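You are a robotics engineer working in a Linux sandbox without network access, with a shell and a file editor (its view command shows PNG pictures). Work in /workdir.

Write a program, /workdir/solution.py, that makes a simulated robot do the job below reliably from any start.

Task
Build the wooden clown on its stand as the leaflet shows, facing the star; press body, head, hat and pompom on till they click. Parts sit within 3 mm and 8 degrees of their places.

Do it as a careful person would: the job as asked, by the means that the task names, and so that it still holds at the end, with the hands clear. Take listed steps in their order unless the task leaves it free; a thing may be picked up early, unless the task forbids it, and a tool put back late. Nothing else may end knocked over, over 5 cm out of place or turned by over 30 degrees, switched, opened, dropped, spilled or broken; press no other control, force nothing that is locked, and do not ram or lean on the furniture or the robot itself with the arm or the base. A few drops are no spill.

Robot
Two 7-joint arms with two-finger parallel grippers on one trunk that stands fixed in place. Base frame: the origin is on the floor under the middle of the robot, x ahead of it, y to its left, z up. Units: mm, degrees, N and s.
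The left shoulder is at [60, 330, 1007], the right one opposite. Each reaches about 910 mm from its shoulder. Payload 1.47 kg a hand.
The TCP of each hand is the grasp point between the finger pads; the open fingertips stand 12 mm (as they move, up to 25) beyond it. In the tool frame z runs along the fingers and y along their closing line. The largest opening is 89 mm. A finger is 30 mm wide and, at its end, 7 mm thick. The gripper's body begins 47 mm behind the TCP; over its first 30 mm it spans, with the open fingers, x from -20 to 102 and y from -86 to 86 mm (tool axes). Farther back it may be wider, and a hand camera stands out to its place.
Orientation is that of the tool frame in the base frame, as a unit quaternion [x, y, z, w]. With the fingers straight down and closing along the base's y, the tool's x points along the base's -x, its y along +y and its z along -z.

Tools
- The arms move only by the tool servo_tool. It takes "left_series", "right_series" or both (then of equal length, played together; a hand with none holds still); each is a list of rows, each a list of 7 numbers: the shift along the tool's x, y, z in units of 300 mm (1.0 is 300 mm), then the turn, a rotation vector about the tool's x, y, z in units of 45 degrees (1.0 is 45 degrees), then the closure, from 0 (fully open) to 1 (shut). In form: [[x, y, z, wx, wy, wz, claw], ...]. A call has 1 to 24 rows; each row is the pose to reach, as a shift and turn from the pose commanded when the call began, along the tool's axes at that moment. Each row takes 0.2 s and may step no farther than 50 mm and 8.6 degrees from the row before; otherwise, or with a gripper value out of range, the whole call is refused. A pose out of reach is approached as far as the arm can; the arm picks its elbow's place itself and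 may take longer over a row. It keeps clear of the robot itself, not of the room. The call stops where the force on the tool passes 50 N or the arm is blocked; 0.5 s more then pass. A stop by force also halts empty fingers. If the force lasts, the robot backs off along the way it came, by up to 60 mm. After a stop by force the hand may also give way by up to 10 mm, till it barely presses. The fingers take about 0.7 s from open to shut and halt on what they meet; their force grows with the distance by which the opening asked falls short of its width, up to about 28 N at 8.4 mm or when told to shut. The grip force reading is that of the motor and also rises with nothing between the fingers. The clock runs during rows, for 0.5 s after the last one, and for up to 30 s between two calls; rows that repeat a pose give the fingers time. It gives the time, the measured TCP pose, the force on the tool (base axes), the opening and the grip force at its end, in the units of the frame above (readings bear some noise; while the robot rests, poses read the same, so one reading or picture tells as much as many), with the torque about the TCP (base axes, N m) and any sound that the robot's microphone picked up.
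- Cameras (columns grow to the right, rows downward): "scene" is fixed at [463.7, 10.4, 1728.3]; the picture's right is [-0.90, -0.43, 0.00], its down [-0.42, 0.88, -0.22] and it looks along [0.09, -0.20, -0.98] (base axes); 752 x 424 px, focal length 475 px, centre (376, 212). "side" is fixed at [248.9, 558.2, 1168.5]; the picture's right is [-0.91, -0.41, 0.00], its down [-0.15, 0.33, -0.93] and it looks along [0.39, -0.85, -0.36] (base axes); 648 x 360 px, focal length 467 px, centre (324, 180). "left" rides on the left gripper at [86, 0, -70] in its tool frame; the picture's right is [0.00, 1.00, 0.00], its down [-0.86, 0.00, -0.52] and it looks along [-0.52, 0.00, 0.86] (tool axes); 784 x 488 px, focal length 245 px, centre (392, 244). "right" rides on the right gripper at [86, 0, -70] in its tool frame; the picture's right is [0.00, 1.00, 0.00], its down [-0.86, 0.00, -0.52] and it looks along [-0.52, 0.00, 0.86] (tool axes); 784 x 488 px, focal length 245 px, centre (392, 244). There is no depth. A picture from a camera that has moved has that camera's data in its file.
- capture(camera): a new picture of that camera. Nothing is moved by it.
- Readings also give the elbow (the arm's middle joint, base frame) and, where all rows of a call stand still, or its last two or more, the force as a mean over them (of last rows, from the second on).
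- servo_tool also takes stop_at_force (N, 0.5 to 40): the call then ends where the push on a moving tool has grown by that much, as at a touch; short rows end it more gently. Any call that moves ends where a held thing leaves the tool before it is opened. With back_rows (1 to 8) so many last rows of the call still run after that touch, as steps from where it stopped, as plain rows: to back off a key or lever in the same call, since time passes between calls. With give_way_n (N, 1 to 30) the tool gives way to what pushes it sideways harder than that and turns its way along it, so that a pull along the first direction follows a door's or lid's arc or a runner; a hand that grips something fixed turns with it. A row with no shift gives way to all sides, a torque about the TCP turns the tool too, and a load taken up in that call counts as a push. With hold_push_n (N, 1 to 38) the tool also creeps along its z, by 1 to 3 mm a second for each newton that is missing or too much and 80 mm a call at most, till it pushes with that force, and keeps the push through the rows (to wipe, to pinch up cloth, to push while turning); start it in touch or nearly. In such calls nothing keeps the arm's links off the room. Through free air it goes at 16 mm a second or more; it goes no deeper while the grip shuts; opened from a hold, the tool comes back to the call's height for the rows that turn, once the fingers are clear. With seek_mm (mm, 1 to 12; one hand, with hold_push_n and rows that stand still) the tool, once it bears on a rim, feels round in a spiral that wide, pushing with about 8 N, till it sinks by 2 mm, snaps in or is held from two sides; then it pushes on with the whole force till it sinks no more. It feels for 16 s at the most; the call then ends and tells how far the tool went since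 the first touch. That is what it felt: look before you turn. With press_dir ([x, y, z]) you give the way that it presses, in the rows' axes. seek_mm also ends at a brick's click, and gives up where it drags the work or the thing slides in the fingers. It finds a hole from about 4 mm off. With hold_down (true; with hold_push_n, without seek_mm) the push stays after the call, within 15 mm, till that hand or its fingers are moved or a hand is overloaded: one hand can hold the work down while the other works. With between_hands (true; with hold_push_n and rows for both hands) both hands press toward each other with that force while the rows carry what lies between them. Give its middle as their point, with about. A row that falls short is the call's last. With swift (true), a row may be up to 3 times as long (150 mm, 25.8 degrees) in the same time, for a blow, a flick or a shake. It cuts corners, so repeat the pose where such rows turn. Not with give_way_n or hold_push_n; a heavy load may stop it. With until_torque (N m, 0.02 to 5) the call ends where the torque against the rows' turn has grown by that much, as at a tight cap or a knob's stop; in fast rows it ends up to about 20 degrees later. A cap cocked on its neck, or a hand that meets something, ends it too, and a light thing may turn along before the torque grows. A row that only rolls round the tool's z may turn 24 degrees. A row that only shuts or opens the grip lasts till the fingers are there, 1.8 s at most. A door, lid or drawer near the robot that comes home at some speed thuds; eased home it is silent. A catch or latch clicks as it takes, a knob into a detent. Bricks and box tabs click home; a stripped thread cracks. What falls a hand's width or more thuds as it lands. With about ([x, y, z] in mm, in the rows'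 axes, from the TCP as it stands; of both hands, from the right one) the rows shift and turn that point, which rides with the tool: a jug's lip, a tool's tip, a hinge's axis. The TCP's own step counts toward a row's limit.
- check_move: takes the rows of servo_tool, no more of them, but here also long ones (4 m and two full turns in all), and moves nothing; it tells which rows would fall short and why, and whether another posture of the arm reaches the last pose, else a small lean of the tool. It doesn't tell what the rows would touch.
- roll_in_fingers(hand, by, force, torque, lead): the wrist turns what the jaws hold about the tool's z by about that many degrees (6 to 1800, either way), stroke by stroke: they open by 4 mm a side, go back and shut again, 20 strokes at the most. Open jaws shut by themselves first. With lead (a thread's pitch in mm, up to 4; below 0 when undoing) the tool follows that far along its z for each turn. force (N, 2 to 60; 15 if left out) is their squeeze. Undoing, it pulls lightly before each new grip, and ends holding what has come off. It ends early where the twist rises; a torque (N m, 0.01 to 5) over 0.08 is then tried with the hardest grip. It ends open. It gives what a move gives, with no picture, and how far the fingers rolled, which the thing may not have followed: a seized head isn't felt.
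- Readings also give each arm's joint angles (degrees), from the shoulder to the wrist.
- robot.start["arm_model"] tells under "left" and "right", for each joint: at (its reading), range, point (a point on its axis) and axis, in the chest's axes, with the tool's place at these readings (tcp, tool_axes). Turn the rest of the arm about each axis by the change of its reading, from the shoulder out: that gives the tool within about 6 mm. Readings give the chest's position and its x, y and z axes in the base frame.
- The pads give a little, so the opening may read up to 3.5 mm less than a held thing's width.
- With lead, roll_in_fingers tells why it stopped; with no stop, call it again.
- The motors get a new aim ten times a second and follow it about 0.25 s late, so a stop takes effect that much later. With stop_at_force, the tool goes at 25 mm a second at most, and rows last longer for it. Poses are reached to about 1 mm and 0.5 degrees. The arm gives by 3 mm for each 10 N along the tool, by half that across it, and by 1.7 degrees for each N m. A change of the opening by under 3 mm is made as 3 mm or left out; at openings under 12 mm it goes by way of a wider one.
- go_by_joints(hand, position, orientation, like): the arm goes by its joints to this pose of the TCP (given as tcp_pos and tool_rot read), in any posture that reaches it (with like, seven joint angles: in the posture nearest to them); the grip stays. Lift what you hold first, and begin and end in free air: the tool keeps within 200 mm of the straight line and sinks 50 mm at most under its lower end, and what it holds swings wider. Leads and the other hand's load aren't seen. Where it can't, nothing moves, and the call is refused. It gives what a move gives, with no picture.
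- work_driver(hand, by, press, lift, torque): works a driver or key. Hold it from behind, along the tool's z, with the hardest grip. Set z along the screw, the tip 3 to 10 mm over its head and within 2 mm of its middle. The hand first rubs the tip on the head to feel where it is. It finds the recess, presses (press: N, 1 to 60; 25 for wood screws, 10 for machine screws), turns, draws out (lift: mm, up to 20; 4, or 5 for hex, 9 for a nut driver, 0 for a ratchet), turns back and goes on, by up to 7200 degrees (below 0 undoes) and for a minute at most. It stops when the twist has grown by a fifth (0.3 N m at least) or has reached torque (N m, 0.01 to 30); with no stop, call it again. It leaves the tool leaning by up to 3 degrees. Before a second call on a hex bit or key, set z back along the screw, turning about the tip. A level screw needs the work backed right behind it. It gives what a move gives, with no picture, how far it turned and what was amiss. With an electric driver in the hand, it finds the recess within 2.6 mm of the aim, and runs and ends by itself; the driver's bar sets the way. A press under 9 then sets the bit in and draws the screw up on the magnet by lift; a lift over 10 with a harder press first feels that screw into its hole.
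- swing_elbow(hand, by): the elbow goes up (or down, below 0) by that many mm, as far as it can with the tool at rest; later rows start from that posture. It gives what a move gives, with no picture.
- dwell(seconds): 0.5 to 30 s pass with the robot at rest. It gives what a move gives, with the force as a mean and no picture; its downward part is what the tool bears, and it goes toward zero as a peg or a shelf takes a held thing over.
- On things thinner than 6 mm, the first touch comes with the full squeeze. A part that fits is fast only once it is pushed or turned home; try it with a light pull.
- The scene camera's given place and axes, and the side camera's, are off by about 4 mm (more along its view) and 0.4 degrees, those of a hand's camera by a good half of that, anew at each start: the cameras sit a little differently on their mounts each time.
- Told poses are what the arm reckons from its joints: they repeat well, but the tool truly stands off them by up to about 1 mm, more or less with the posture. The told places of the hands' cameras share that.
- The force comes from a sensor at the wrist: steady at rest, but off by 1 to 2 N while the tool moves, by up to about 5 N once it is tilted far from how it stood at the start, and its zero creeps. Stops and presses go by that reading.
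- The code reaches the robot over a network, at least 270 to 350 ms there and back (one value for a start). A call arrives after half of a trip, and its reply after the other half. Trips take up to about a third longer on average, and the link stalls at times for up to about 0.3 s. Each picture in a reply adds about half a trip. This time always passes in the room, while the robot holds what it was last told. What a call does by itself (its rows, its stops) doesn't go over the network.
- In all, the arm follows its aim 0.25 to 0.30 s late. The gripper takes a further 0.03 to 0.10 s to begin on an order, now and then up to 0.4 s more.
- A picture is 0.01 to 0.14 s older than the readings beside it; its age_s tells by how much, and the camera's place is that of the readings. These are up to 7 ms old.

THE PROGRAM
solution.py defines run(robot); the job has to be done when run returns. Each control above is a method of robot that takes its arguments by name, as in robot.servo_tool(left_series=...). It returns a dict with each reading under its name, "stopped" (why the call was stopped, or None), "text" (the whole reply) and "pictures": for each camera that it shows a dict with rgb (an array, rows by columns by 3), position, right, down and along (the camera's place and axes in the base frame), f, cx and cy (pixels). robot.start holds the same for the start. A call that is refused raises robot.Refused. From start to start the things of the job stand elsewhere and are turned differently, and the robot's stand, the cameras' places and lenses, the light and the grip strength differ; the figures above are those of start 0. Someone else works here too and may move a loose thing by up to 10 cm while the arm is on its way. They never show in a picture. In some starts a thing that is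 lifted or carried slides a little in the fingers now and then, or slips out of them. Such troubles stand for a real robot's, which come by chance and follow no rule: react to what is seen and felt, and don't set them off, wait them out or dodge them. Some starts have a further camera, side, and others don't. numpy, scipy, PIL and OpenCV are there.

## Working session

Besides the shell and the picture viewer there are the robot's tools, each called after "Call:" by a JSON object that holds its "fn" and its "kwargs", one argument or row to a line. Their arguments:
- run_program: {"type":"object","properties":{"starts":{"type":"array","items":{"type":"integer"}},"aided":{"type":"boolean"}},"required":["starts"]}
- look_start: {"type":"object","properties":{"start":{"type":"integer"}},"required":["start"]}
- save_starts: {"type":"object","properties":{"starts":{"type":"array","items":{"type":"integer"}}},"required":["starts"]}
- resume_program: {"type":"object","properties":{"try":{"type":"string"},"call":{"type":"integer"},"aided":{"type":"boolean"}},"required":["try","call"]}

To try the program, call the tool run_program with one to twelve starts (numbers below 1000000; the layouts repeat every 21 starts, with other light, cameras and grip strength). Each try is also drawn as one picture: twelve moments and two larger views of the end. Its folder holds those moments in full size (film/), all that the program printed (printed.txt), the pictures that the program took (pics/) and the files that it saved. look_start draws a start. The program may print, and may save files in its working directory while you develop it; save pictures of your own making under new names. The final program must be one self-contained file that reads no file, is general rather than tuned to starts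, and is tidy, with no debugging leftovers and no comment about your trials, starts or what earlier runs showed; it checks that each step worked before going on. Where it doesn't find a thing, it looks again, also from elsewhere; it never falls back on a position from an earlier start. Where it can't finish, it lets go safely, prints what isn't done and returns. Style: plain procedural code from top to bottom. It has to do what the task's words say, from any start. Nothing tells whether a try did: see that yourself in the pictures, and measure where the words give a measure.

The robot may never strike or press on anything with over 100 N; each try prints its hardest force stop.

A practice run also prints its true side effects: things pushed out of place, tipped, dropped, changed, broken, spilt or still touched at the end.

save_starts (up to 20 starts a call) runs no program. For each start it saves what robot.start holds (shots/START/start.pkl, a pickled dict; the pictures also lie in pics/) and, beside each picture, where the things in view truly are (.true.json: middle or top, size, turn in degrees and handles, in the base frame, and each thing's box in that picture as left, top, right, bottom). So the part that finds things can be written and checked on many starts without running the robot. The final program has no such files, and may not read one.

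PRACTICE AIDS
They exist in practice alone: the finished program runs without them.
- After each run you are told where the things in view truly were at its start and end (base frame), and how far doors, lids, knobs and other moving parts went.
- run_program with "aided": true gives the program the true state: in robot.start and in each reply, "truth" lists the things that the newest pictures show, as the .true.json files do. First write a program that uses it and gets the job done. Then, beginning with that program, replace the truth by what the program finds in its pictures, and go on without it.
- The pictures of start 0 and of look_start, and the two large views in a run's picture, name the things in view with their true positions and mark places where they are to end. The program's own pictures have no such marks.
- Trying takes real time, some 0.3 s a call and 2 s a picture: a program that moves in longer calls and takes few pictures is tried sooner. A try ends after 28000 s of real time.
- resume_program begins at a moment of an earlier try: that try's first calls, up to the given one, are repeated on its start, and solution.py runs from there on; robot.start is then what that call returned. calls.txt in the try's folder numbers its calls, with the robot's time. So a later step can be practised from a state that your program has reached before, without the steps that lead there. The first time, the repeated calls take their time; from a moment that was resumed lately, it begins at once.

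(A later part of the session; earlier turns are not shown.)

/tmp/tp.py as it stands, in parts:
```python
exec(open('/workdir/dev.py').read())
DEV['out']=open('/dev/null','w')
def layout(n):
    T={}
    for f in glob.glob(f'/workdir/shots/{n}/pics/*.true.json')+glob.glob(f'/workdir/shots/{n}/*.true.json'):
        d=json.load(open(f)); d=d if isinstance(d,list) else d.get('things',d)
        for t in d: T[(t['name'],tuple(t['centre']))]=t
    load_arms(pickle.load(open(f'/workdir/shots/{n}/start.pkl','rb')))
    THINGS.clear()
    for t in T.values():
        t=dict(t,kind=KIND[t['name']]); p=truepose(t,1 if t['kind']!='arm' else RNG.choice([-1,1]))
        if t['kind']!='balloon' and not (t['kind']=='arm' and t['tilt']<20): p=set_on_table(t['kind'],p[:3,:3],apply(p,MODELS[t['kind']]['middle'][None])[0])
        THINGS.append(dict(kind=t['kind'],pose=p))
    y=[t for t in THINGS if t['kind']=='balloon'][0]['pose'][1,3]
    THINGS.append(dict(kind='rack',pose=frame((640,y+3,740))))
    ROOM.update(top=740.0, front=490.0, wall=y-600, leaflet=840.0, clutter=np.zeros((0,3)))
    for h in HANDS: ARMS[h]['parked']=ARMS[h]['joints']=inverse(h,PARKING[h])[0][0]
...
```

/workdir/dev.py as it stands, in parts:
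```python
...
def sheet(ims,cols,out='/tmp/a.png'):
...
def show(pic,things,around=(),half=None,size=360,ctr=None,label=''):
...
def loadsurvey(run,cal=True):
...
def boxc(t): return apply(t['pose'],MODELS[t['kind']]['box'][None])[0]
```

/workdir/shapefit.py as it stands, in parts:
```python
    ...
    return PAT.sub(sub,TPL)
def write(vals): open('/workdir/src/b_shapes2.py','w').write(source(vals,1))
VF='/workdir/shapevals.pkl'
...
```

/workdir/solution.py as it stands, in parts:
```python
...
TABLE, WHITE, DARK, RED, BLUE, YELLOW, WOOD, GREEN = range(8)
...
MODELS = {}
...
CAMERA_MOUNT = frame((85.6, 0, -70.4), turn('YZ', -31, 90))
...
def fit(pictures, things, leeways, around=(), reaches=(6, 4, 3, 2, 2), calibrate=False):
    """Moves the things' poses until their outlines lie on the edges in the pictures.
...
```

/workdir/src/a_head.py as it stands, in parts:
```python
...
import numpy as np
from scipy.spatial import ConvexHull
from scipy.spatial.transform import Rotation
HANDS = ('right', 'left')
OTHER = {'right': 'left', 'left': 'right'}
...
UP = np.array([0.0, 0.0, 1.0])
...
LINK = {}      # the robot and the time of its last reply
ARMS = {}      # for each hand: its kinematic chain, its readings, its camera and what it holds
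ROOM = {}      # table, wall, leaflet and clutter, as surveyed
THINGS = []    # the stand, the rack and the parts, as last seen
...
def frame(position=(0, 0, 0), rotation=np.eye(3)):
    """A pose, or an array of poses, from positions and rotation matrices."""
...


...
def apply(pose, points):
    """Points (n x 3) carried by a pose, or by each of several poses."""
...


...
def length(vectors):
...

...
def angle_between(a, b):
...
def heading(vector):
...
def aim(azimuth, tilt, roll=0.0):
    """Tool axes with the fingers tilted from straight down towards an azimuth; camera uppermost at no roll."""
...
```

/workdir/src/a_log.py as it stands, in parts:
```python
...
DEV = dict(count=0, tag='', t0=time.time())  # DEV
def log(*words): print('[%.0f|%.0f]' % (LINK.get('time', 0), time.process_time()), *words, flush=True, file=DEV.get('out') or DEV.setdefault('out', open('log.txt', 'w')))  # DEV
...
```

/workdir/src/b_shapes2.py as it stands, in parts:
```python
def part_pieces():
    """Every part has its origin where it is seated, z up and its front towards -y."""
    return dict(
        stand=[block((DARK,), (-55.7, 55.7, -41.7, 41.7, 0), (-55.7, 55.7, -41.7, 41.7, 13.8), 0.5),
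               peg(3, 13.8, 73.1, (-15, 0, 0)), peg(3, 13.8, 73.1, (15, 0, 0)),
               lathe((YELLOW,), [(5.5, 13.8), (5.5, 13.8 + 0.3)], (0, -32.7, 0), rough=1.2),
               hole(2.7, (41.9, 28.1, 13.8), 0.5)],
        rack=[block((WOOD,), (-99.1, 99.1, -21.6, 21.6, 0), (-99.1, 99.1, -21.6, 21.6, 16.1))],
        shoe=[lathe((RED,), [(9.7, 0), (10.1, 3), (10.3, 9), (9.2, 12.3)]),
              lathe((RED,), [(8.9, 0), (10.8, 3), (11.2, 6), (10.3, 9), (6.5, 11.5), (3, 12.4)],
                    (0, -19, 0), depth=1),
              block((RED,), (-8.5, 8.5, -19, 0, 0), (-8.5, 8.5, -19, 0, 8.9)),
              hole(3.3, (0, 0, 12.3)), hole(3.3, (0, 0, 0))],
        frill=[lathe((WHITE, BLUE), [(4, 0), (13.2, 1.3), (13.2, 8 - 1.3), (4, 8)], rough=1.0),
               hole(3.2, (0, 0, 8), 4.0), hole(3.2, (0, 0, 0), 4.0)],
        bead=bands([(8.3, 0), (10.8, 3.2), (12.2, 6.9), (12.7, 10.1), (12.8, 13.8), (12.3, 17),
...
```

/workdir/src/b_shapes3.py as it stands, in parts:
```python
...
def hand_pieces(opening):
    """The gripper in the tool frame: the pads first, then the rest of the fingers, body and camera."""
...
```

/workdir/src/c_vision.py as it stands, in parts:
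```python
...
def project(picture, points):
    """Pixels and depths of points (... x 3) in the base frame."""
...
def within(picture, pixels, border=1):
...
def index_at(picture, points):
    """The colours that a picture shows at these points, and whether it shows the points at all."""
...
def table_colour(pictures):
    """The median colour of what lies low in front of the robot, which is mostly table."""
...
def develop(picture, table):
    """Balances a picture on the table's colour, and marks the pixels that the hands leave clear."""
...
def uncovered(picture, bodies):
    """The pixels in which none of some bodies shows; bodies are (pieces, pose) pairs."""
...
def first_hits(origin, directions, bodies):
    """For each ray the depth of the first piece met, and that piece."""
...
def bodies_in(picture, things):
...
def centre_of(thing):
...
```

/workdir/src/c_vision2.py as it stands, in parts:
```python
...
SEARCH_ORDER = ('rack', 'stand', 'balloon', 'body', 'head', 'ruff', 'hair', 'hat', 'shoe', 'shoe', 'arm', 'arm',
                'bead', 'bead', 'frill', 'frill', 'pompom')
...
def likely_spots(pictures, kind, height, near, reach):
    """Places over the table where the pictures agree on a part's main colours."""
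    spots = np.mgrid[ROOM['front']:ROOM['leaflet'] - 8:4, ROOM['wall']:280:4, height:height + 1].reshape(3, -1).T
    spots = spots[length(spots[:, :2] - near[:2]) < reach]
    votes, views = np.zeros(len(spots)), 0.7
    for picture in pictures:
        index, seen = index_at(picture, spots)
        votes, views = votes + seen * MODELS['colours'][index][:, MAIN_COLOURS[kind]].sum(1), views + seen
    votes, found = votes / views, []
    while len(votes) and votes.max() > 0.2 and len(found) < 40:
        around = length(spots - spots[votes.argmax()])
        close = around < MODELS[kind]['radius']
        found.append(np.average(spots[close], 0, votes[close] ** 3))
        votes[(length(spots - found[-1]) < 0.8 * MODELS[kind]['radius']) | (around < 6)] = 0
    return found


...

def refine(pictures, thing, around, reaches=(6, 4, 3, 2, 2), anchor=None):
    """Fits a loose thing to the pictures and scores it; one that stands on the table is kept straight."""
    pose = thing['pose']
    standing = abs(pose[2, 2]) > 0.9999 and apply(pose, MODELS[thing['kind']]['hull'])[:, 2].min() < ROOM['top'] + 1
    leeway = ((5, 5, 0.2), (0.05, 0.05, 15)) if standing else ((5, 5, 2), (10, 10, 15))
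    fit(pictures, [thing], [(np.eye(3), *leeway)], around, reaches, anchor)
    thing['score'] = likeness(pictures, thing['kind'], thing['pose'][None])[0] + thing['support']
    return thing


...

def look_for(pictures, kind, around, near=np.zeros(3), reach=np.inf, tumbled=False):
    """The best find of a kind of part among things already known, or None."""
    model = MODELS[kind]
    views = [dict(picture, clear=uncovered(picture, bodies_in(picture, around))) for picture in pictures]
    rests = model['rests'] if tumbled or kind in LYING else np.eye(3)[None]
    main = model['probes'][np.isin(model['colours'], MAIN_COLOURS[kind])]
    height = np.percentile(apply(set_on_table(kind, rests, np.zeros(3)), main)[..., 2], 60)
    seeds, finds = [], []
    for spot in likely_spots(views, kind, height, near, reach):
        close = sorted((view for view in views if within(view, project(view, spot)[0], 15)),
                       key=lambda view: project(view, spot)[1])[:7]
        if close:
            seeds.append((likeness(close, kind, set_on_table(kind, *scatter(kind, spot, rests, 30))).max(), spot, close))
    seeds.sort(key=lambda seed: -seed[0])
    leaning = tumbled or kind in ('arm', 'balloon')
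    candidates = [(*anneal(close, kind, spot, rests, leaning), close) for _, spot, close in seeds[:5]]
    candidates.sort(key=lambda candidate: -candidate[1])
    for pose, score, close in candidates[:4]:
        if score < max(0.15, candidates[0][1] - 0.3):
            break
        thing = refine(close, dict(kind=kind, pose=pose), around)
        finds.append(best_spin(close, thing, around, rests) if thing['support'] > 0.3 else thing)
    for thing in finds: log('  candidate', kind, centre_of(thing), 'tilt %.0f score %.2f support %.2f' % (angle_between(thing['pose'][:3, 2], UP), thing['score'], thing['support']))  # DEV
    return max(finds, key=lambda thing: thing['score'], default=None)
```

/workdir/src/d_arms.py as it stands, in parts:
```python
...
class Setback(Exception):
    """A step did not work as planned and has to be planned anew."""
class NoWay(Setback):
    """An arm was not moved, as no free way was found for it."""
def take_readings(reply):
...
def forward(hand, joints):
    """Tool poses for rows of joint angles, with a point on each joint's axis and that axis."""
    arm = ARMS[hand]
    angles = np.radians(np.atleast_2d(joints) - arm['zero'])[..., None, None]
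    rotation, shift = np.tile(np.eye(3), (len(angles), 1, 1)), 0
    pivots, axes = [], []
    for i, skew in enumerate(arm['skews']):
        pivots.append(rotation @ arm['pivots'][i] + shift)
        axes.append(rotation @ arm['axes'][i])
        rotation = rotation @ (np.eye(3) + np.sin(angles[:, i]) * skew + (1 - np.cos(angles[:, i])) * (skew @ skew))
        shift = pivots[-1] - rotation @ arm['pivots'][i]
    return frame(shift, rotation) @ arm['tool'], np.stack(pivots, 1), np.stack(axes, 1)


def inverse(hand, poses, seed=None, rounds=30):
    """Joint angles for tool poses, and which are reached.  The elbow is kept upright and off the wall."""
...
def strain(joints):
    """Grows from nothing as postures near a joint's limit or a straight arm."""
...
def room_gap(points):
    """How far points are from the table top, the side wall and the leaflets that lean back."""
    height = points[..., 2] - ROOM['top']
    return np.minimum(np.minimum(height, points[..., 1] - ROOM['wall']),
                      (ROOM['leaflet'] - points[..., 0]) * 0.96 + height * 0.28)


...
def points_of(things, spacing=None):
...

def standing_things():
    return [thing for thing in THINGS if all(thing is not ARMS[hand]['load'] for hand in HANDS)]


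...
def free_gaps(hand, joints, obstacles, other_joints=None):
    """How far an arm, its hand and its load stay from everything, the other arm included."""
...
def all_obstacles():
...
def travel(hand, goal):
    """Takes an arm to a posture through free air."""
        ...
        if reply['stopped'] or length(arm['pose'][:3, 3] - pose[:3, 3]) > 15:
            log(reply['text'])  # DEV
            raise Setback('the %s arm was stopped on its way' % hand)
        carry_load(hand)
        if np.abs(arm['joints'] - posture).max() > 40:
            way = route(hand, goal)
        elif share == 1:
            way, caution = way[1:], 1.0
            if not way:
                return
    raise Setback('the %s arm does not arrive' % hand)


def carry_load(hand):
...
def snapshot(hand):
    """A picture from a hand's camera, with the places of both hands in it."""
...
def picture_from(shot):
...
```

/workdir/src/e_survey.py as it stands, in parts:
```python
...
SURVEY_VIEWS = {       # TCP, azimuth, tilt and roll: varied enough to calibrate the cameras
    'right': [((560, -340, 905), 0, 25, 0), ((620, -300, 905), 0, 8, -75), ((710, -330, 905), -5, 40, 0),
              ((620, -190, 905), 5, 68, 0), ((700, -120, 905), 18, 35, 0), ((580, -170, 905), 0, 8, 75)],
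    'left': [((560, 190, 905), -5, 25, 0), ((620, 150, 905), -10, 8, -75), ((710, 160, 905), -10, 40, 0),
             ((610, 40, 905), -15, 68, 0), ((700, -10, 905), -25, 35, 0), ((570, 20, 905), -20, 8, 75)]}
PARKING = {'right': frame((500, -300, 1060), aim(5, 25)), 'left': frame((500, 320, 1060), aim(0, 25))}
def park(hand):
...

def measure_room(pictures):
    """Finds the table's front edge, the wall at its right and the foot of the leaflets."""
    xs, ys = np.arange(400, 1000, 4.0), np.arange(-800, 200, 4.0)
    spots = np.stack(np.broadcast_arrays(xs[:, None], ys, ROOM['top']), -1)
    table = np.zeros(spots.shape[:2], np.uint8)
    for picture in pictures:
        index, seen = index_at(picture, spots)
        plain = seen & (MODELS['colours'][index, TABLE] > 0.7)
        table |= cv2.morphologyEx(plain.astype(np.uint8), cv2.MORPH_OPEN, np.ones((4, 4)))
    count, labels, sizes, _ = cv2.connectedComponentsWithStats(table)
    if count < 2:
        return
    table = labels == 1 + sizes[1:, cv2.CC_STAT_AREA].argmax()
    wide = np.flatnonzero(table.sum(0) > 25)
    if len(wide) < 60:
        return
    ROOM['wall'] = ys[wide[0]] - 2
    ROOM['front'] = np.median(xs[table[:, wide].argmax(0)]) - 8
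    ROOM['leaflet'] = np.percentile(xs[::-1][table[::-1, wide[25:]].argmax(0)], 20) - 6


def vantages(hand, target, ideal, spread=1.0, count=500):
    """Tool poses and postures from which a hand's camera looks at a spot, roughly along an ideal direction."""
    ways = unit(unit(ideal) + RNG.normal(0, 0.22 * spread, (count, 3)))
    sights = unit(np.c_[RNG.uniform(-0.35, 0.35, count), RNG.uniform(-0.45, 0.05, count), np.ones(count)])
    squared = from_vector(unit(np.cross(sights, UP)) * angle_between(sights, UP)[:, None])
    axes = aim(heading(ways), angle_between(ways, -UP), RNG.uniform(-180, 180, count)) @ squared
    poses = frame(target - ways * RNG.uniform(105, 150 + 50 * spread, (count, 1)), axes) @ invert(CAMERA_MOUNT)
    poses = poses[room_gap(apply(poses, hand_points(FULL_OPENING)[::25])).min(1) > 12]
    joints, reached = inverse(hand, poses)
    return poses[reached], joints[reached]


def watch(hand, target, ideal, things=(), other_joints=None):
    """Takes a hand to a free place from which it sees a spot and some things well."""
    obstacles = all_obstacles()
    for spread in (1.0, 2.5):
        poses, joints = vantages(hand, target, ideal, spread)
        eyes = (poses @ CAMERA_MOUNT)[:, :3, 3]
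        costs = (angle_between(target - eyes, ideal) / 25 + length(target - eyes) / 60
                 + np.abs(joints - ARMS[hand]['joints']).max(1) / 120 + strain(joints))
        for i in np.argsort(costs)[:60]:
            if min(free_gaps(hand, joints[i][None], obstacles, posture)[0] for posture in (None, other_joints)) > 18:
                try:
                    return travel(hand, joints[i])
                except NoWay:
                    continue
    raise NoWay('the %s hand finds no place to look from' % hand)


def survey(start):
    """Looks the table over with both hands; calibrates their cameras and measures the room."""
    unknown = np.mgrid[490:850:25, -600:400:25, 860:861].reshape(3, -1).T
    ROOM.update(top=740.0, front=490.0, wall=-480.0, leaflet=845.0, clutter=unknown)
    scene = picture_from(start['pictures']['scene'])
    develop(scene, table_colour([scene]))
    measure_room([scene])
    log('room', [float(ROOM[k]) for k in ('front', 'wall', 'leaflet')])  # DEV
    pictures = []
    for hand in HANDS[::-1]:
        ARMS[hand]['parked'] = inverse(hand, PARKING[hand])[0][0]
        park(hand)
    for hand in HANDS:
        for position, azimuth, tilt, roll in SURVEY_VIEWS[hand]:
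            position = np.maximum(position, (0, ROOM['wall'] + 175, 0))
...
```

View /tmp/a.png

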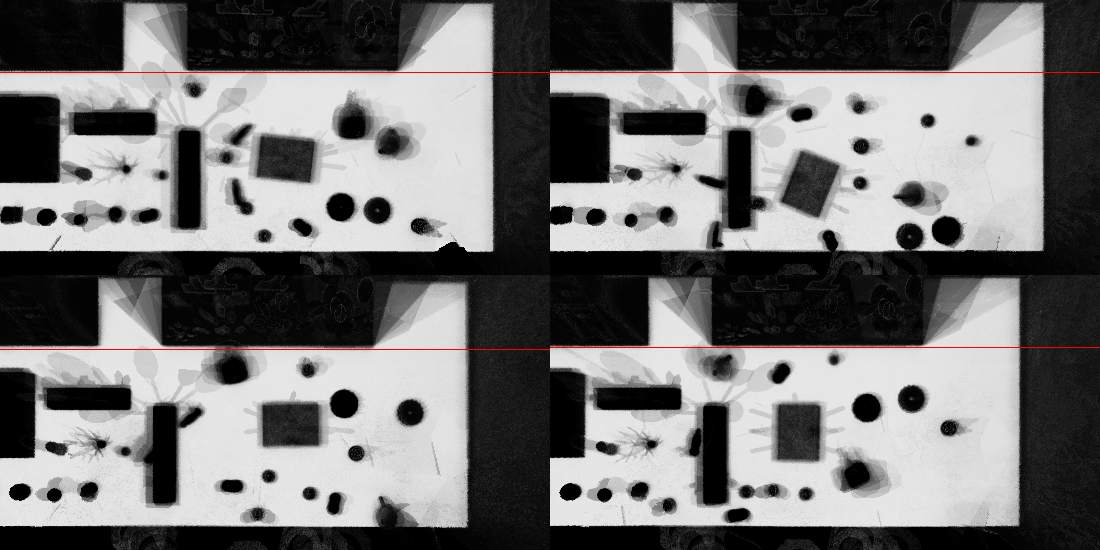

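```bash
cd /workdir; python3 - <<'E'
s=open('/workdir/src/e_survey.py').read()
a=s.index('def measure_room'); b=s.index('def vantages')
s=s[:a]+'''def measure_room(pictures):
    """Finds the table's front edge, the wall at its right and the foot of the leaflets."""
    xs, ys = np.arange(400, 920, 2.0), np.arange(-800, 300, 2.0)
    spots = np.stack(np.broadcast_arrays(xs[:, None], ys, ROOM['top']), -1)
    votes, views = 0, 1e-9
    for picture in pictures:
        index, seen = index_at(picture, spots)
        weight = seen / project(picture, spots)[1] ** 2
        votes, views = votes + weight * MODELS['colours'][index, TABLE], views + weight
    table = cv2.morphologyEx((votes / views > 0.5).astype(np.uint8), cv2.MORPH_OPEN, np.ones((7, 7)))
    count, labels, sizes, _ = cv2.connectedComponentsWithStats(table)
    table = labels == 1 + sizes[1:, cv2.CC_STAT_AREA].argmax() if count > 1 else table
    wide = np.flatnonzero(table.sum(0) > 50)
    if len(wide) < 120:
        return
    ends = xs[::-1][table[::-1].argmax(0)] * table.any(0)
    foot = np.percentile(ends[wide[50:]], 30)
    ROOM.update(wall=ys[wide[0]] - 2, front=np.median(xs[table[:, wide].argmax(0)]) - 8,
                leaflet=(ys, np.maximum(foot, cv2.erode(ends[None], np.ones((1, 21)))[0])))


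def measure_clutter(pictures):
    """Fills with points the space that no picture shows to be empty or taken by a known thing."""
    cells = np.moveaxis(np.mgrid[ROOM['front'] + 12:850:5, ROOM['wall'] + 15:400:5, 5:125:5], 0, -1) + ROOM['top'] * UP
    empty, views = 0, 0
    for picture in pictures:
        known = ~uncovered(picture, bodies_in(picture, THINGS)[2:])
        plain = (MODELS['colours'][picture['index'], TABLE] > 0.5) | (cv2.dilate(np.uint8(known), np.ones((4, 4))) > 0)
        free, seen = index_at(dict(picture, index=plain), cells)
        empty, views = empty + (free & seen), views + seen
    full = np.uint8(empty < 0.2 * views + 0.5 * (views < 5))
    count, labels = ndimage.label(full)[::-1]
    full = np.isin(labels, labels[:, :, 0][labels[:, :, 0] > 0])
    ROOM['clutter'] = cells[full & ~ndimage.binary_erosion(full)]


'''+s[b:]
a=s.index('def watch')
s=s[:a]+'''def watch(hand, target, ideal, things=(), apart=()):
    """Takes a picture from a free place that shows a spot and some things well, and not as other pictures do."""
    obstacles, other = all_obstacles(), ARMS[OTHER[hand]]
    marks = [apply(thing['pose'], MODELS[thing['kind']]['points']) for thing in things] + [target[None]]
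    marks = np.concatenate([points[np.argsort(length(points - target))[:200:10]] for points in marks])
    bodies = [(hand_pieces(other['opening']), other['pose'])] + [
        (MODELS[thing['kind']]['core'], thing['pose']) for thing in THINGS
        if all(thing is not shown for shown in things) and length(centre_of(thing) - target) < 150]
    for spread in (1.0, 2.0, 3.0):
        poses, joints = vantages(hand, target, ideal, spread)
        eyes = (poses @ CAMERA_MOUNT)[:, :3, 3]
        costs = (angle_between(target - eyes, ideal) / 25 + length(target - eyes) / 50
                 + np.abs(joints - ARMS[hand]['joints']).max(1, initial=0) / 120 + 2 * strain(joints))
        for picture in apart:
            costs += np.maximum(0, 65 - angle_between(target - eyes, target - picture['pose'][:3, 3])) / 12
        best = np.argsort(costs)[:120]
        best = best[free_gaps(hand, joints[best], obstacles) > 18] if len(best) else best
        if len(best) < 8 / spread ** 2:
            continue
        hidden = [(first_hits(eyes[i], marks - eyes[i], bodies)[0] < 0.97).mean() for i in best[:30]]
        for i in best[np.argsort(costs[best[:30]] + 4 * np.array(hidden))][:6]:
            try:
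                travel(hand, joints[i])
            except NoWay:
                continue
            return snapshot(hand)
    raise NoWay('the %s hand finds no place to look from' % hand)


def sweep(hands):
    """Pictures of the whole table from high up."""
    pictures = []
    for hand in hands:
        park(OTHER[hand])
        for position, azimuth, tilt, roll in SURVEY_VIEWS[hand]:
            for rise in (0, 50, 100):
                pose = frame(np.maximum(position, (0, ROOM['wall'] + 175, 0)) + rise * UP, aim(azimuth, tilt, roll))
                joints, reached = inverse(hand, pose)
                if reached[0] and free_gaps(hand, joints, all_obstacles())[0] > 10:
                    travel(hand, joints[0])
                    pictures.append(snapshot(hand))
                    break
        park(hand)
    return pictures


def take_stock(pictures):
    """Looks for everything; what is not found for certain counts as lost."""
    for thorough in (False, True):
        for kind in SEARCH_ORDER:
            if sum(thing['kind'] == kind for thing in THINGS) < SEARCH_ORDER.count(kind):
                thing = look_for(pictures, kind, THINGS, seeds=12 if thorough else 4)
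                if thing and thing['score'] > SURE[kind] - 0.2 * thorough:
                    THINGS.append(thing)


def survey(start):
    """Looks the table over with both hands: calibrates their cameras, measures the room and finds the things."""
    ROOM.update(top=740.0, front=490.0, wall=-480.0, leaflet=([0], [845.0]),
                clutter=np.mgrid[490:850:25, -600:400:25, 860:861].reshape(3, -1).T)
    scene = picture_from(start['pictures']['scene'])
    develop(scene, table_colour([scene]))
    measure_room([scene])
    for hand in HANDS:
        ARMS[hand]['parked'] = inverse(hand, PARKING[hand])[0][0]
    park(HANDS[1])
    pictures = sweep(HANDS)
    study(pictures)


def study(pictures):
    for hand in HANDS:
        ARMS[hand]['table'] = table_colour([picture for picture in pictures if picture['hand'] == hand])
    for picture in pictures:
        develop(picture, ARMS[picture['hand']]['table'])
    fit(pictures, [], [], reaches=(16, 10, 6, 3, 2), calibrate=True)
    measure_room(pictures)
    take_stock(pictures)
    marks = [thing for thing in THINGS if thing['kind'] in ('stand', 'bead', 'hat', 'shoe', 'body')]
    fit(pictures, marks, [leeway_at_rest(thing) for thing in marks], [thing for thing in THINGS if all(
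        thing is not mark for mark in marks)], (3, 2, 2), calibrate=True)
    measure_clutter(pictures)
    log('room', ROOM['front'], ROOM['wall'], ROOM['leaflet'][1].min(), 'clutter', len(ROOM['clutter']), 'found', len(THINGS), [(t['kind'], round(float(t['score']), 2)) for t in THINGS])  # DEV
'''
open('/workdir/src/e_survey.py','w').write(s)

s=open('/workdir/src/a_head.py').read()
s=s.replace('from scipy.spatial import ConvexHull','from scipy import ndimage\nfrom scipy.spatial import ConvexHull')
open('/workdir/src/a_head.py','w').write(s)

s=open('/workdir/src/d_arms.py').read()
s=s.replace("(ROOM['leaflet'] - points[..., 0]) * 0.96","(np.interp(points[..., 1], *ROOM['leaflet']) - points[..., 0]) * 0.96")
s=s.replace('''            if not way:
                return
''','''            if not way:
                take_readings(LINK['robot'].dwell(seconds=0.5))
                return carry_load(hand)
''')
s=s.replace('''    arm = ARMS[hand]
    if arm['load'] is not None:
        arm['load']['pose'] = arm['pose'] @ arm['grip']
''','''    """Moves what a hand holds along with it, and notices when it is gone."""
    arm = ARMS[hand]
    part = arm['load']
    if part is not None and arm['opening'] < 2:
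        arm['load'], part['lost'], part['fallen'] = None, True, True
        raise Setback('the %s slipped out of the %s hand' % (part['kind'], hand))
    if part is not None:
        part['pose'] = arm['pose'] @ arm['grip']
''')
s=s.replace('''    return [thing for thing in THINGS if all(thing is not ARMS[hand]['load'] for hand in HANDS)]
''','''    return [thing for thing in known_things() if all(thing is not ARMS[hand]['load'] for hand in HANDS)]
''').replace('''def standing_things():''','''def known_things(*but):
    return [thing for thing in THINGS if not thing.get('lost') and all(thing is not other for other in but)]


def standing_things():''')
open('/workdir/src/d_arms.py','w').write(s)

s=open('/workdir/src/c_vision2.py').read()
s=s.replace("ROOM['front']:ROOM['leaflet'] - 8:4","ROOM['front']:880:4")
s=s.replace("    spots = spots[length(spots[:, :2] - near[:2]) < reach]","    spots = spots[(length(spots[:, :2] - near[:2]) < reach) & (room_gap(spots) > 0)]")
s=s.replace('''def refine(pictures, thing, around, reaches=(6, 4, 3, 2, 2), anchor=None):
    """Fits a loose thing to the pictures and scores it; one that stands on the table is kept straight."""
    pose = thing['pose']
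    standing = abs(pose[2, 2]) > 0.9999 and apply(pose, MODELS[thing['kind']]['hull'])[:, 2].min() < ROOM['top'] + 1
    leeway = ((5, 5, 0.2), (0.05, 0.05, 15)) if standing else ((5, 5, 2), (10, 10, 15))
    fit(pictures, [thing], [(np.eye(3), *leeway)], around, reaches, anchor)
''','''def leeway_at_rest(thing):
    """A thing that stands flat on the table is kept so; any other may lie anyhow."""
    pose = thing['pose']
    standing = abs(pose[2, 2]) > 0.9999 and apply(pose, MODELS[thing['kind']]['hull'])[:, 2].min() < ROOM['top'] + 1.5
    return (np.eye(3), (5, 5, 0.2), (0.05, 0.05, 15)) if standing else (np.eye(3), (5, 5, 2), (10, 10, 15))


def refine(pictures, thing, around, reaches=(6, 4, 3, 2, 2), anchor=None, leeway=None):
    """Fits a loose thing to the pictures and scores it."""
    fit(pictures, [thing], [leeway or leeway_at_rest(thing)], around, reaches, anchor)
''')
s=s.replace("reach=np.inf, tumbled=False):","reach=np.inf, tumbled=False, seeds=5):")
s=s.replace("    seeds, finds = [], []","    spots, finds = [], []").replace("seeds.append(","spots.append(").replace("    seeds.sort(key=lambda seed: -seed[0])","    spots.sort(key=lambda spot: -spot[0])").replace("in seeds[:5]]","in spots[:seeds]]")
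s=s.replace("LYING = ","""SURE = dict(rack=1.3, stand=1.1, balloon=1.4, body=1.35, head=1.3, ruff=1.35, hair=1.45, hat=1.1, shoe=1.45, arm=1.35,
            bead=1.1, frill=1.15, pompom=1.35)       # scores from which a find is beyond doubt
LYING = """)
open('/workdir/src/c_vision2.py','w').write(s)
s=open('/workdir/src/b_shapes2.py').read()
s=s.replace("(-99.1, 99.1, -21.6, 21.6, 0), (-99.1, 99.1, -21.6, 21.6, 16.1)","(-101, 101, -21.6, 21.6, 0), (-101, 101, -21.6, 21.6, 16)")
open('/workdir/src/b_shapes2.py','w').write(s)
s=open('/workdir/dev.py').read()
s=s.replace("leaflet=845.0","leaflet=([0],[845.0])")
open('/workdir/dev.py','w').write(s)
s=open('/tmp/tp.py').read()
s=s.replace("leaflet=840.0","leaflet=([0],[858.0])")
open('/tmp/tp.py','w').write(s)
E
cat > /tmp/t6.py <<'E'
exec(open('/workdir/dev.py').read())
DEV['out']=open('/dev/null','w')
ims=[]
for run in sys.argv[1].split(','):
    ps,tr=loadsurvey(run,cal=False); THINGS.clear(); t0=time.process_time()
    study(ps)
    s=''
    for t in THINGS:
        c=[x for x in tr if x['kind']==t['kind']]
        if not c: s+=' %s%s'%(t['kind'],centre_of(t).round(0)); continue
        x=min(c,key=lambda x:length(boxc(t)-x['centre'])); e=length(boxc(t)-x['centre'])
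        te=angle_between(t['pose'][:3,2],UP)-x['tilt']; ye=(heading(t['pose'][:3,0])-x['yaw']+180)%360-180 if t['kind'] not in ROUND else 0
        if e>2.5 or abs(te)>6 or abs(ye)>6: s+=' %s e%.1f t%.0f y%.0f s%.2f;'%(t['kind'],e,te,ye,t['score'])
    print(run,'%.0fs'%(time.process_time()-t0),len(THINGS),ROOM['front'],ROOM['wall'],ROOM['leaflet'][1].min(),len(ROOM['clutter']),s,flush=True)
    im=np.zeros((450,1000,3),np.uint8)
    for P,col in ((ROOM['clutter'],None),(points_of(THINGS),(0,200,0))):
        for p in P[np.argsort(P[:,2])]: cv2.circle(im,(int(400-p[1]),int(900-p[0])),2 if col is None else 1,col or (255,int((p[2]-740)*2),int((p[2]-740)*2)),-1)
    ims.append(im[::1,::1])
sheet([cv2.resize(i,None,fx=.6,fy=.6,interpolation=cv2.INTER_AREA) for i in ims],2,sys.argv[2])
E
export OMP_NUM_THREADS=1; python3 /tmp/t6.py 007_start2,008_start7,008_start10,008_start14 /tmp/a.png & python3 /tmp/t6.py 007_start13,008_start8,008_start11,009_start0 /tmp/b.png; wait
```

```text
007_start13 25s 17 490.0 -488.0 856.0 25436  rack[634. 120. 748.] arm e1.7 t13 y0 s1.58;
007_start2 27s 17 490.0 -538.0 856.0 23300  rack[634.  70. 748.]
008_start8 25s 17 490.0 -488.0 836.0 13294  rack[633. 120. 748.]
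008_start7 29s 16 490.0 -538.0 856.0 5705  rack[634.  70. 748.] head e3.2 t0 y26 s1.72;
008_start11 29s 17 490.0 -488.0 838.0 13197  rack[632. 120. 748.]
008_start10 27s 17 490.0 -486.0 854.0 8370  rack[633. 119. 748.] head e20.6 t-55 y-109 s1.39; arm e3.0 t31 y0 s1.66;
009_start0 27s 16 490.0 -590.0 856.0 6250  rack[633.  20. 748.] head e3.2 t1 y34 s1.72; arm e2.0 t-7 y2 s1.59;
008_start14 25s 17 490.0 -490.0 856.0 5212  rack[634. 119. 748.] head e2.5 t0 y10 s1.53; arm e3.3 t0 y-0 s1.62; arm e1.6 t27 y0 s1.57;
```

View /tmp/a.png

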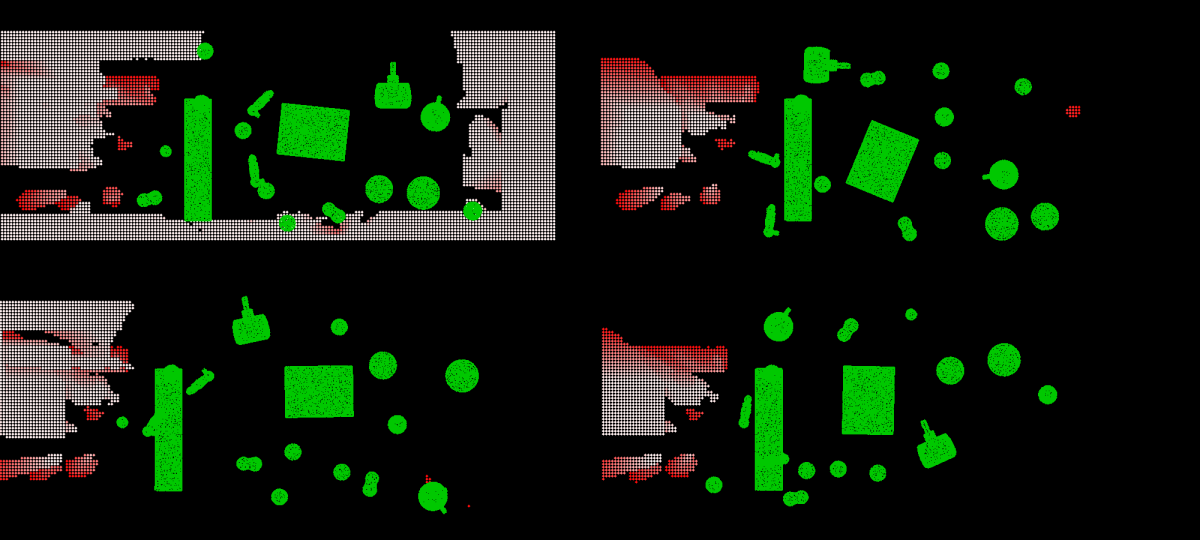

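```bash
cd /workdir; python3 - <<'E'
s=open('/workdir/src/e_survey.py').read()
a=s.index('def measure_clutter'); b=s.index('def vantages')
s=s[:a]+'''def measure_clutter(pictures):
    """Fills with points the space over the table that no picture shows to be empty or taken by a known thing."""
    cells = np.moveaxis(np.mgrid[ROOM['front'] + 15:850:4, ROOM['wall'] + 15:400:4, 4:120:4], 0, -1) + ROOM['top'] * UP
    empty, views = 0, 0
    for picture in pictures:
        known = ~uncovered(picture, bodies_in(picture, THINGS)[2:])
        plain = (MODELS['colours'][picture['index'], TABLE] > 0.5) | (cv2.dilate(np.uint8(known), np.ones((4, 4))) > 0)
        free, seen = index_at(dict(picture, index=plain), cells)
        eye = picture['pose'][:3, 3]
        behind = eye + (cells - eye) * ((eye[2] - ROOM['top']) / np.maximum(eye[2] - cells[..., 2:], 1))
        seen &= free | ((behind[..., 0] > ROOM['front'] + 12) & (room_gap(behind + 10 * UP) > 7))
        empty, views = empty + (free & seen), views + seen
    full = empty < 0.15 * views + 0.5 * (views < 6)
    full[..., 0] = ndimage.binary_opening(full[..., 0] & (views[..., 0] > 1), np.ones((2, 2)))
    for level in range(1, full.shape[2]):
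        below = full[..., level - 1]
        full[..., level] &= below | ndimage.binary_dilation(below) & (views[..., level] > 2)
    ROOM['clutter'] = cells[full & ~ndimage.binary_erosion(full, border_value=1)]


'''+s[b:]
open('/workdir/src/e_survey.py','w').write(s)
E
cat > /tmp/t7.py <<'E'
exec(open('/workdir/dev.py').read())
ps,tr=loadsurvey('008_start8')
t=look_for(ps,'rack',[])
print(t['pose'][:3,3])
ims=[show(p,[t],size=420) for p in ps if within(p,project(p,centre_of(t))[0],30)][:6]
sheet(ims,3,'/tmp/b.png')
E
export OMP_NUM_THREADS=1; python3 /tmp/t6.py 007_start2,008_start7,008_start10,008_start14 /tmp/a.png & python3 /tmp/t7.py; wait
```

```text
[0|2]   candidate rack [632.61 119.64 748.02] tilt 0 score 1.85 support 0.86
[0|2]   candidate rack [473.79 -21.65 748.03] tilt 0 score -0.53 support 0.47
[633.03 119.58 740.  ]
007_start2 28s 17 490.0 -538.0 856.0 6416  rack[634.  70. 748.]
008_start7 30s 16 490.0 -538.0 856.0 5436  rack[634.  70. 748.] head e3.2 t0 y26 s1.72;
008_start10 28s 17 490.0 -486.0 854.0 4539  rack[633. 119. 748.] head e20.6 t-55 y-109 s1.39; arm e3.0 t31 y0 s1.66;
008_start14 26s 17 490.0 -490.0 856.0 4397  rack[634. 119. 748.] head e2.5 t0 y10 s1.53; arm e3.3 t0 y-0 s1.62; arm e1.6 t27 y0 s1.57;
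```

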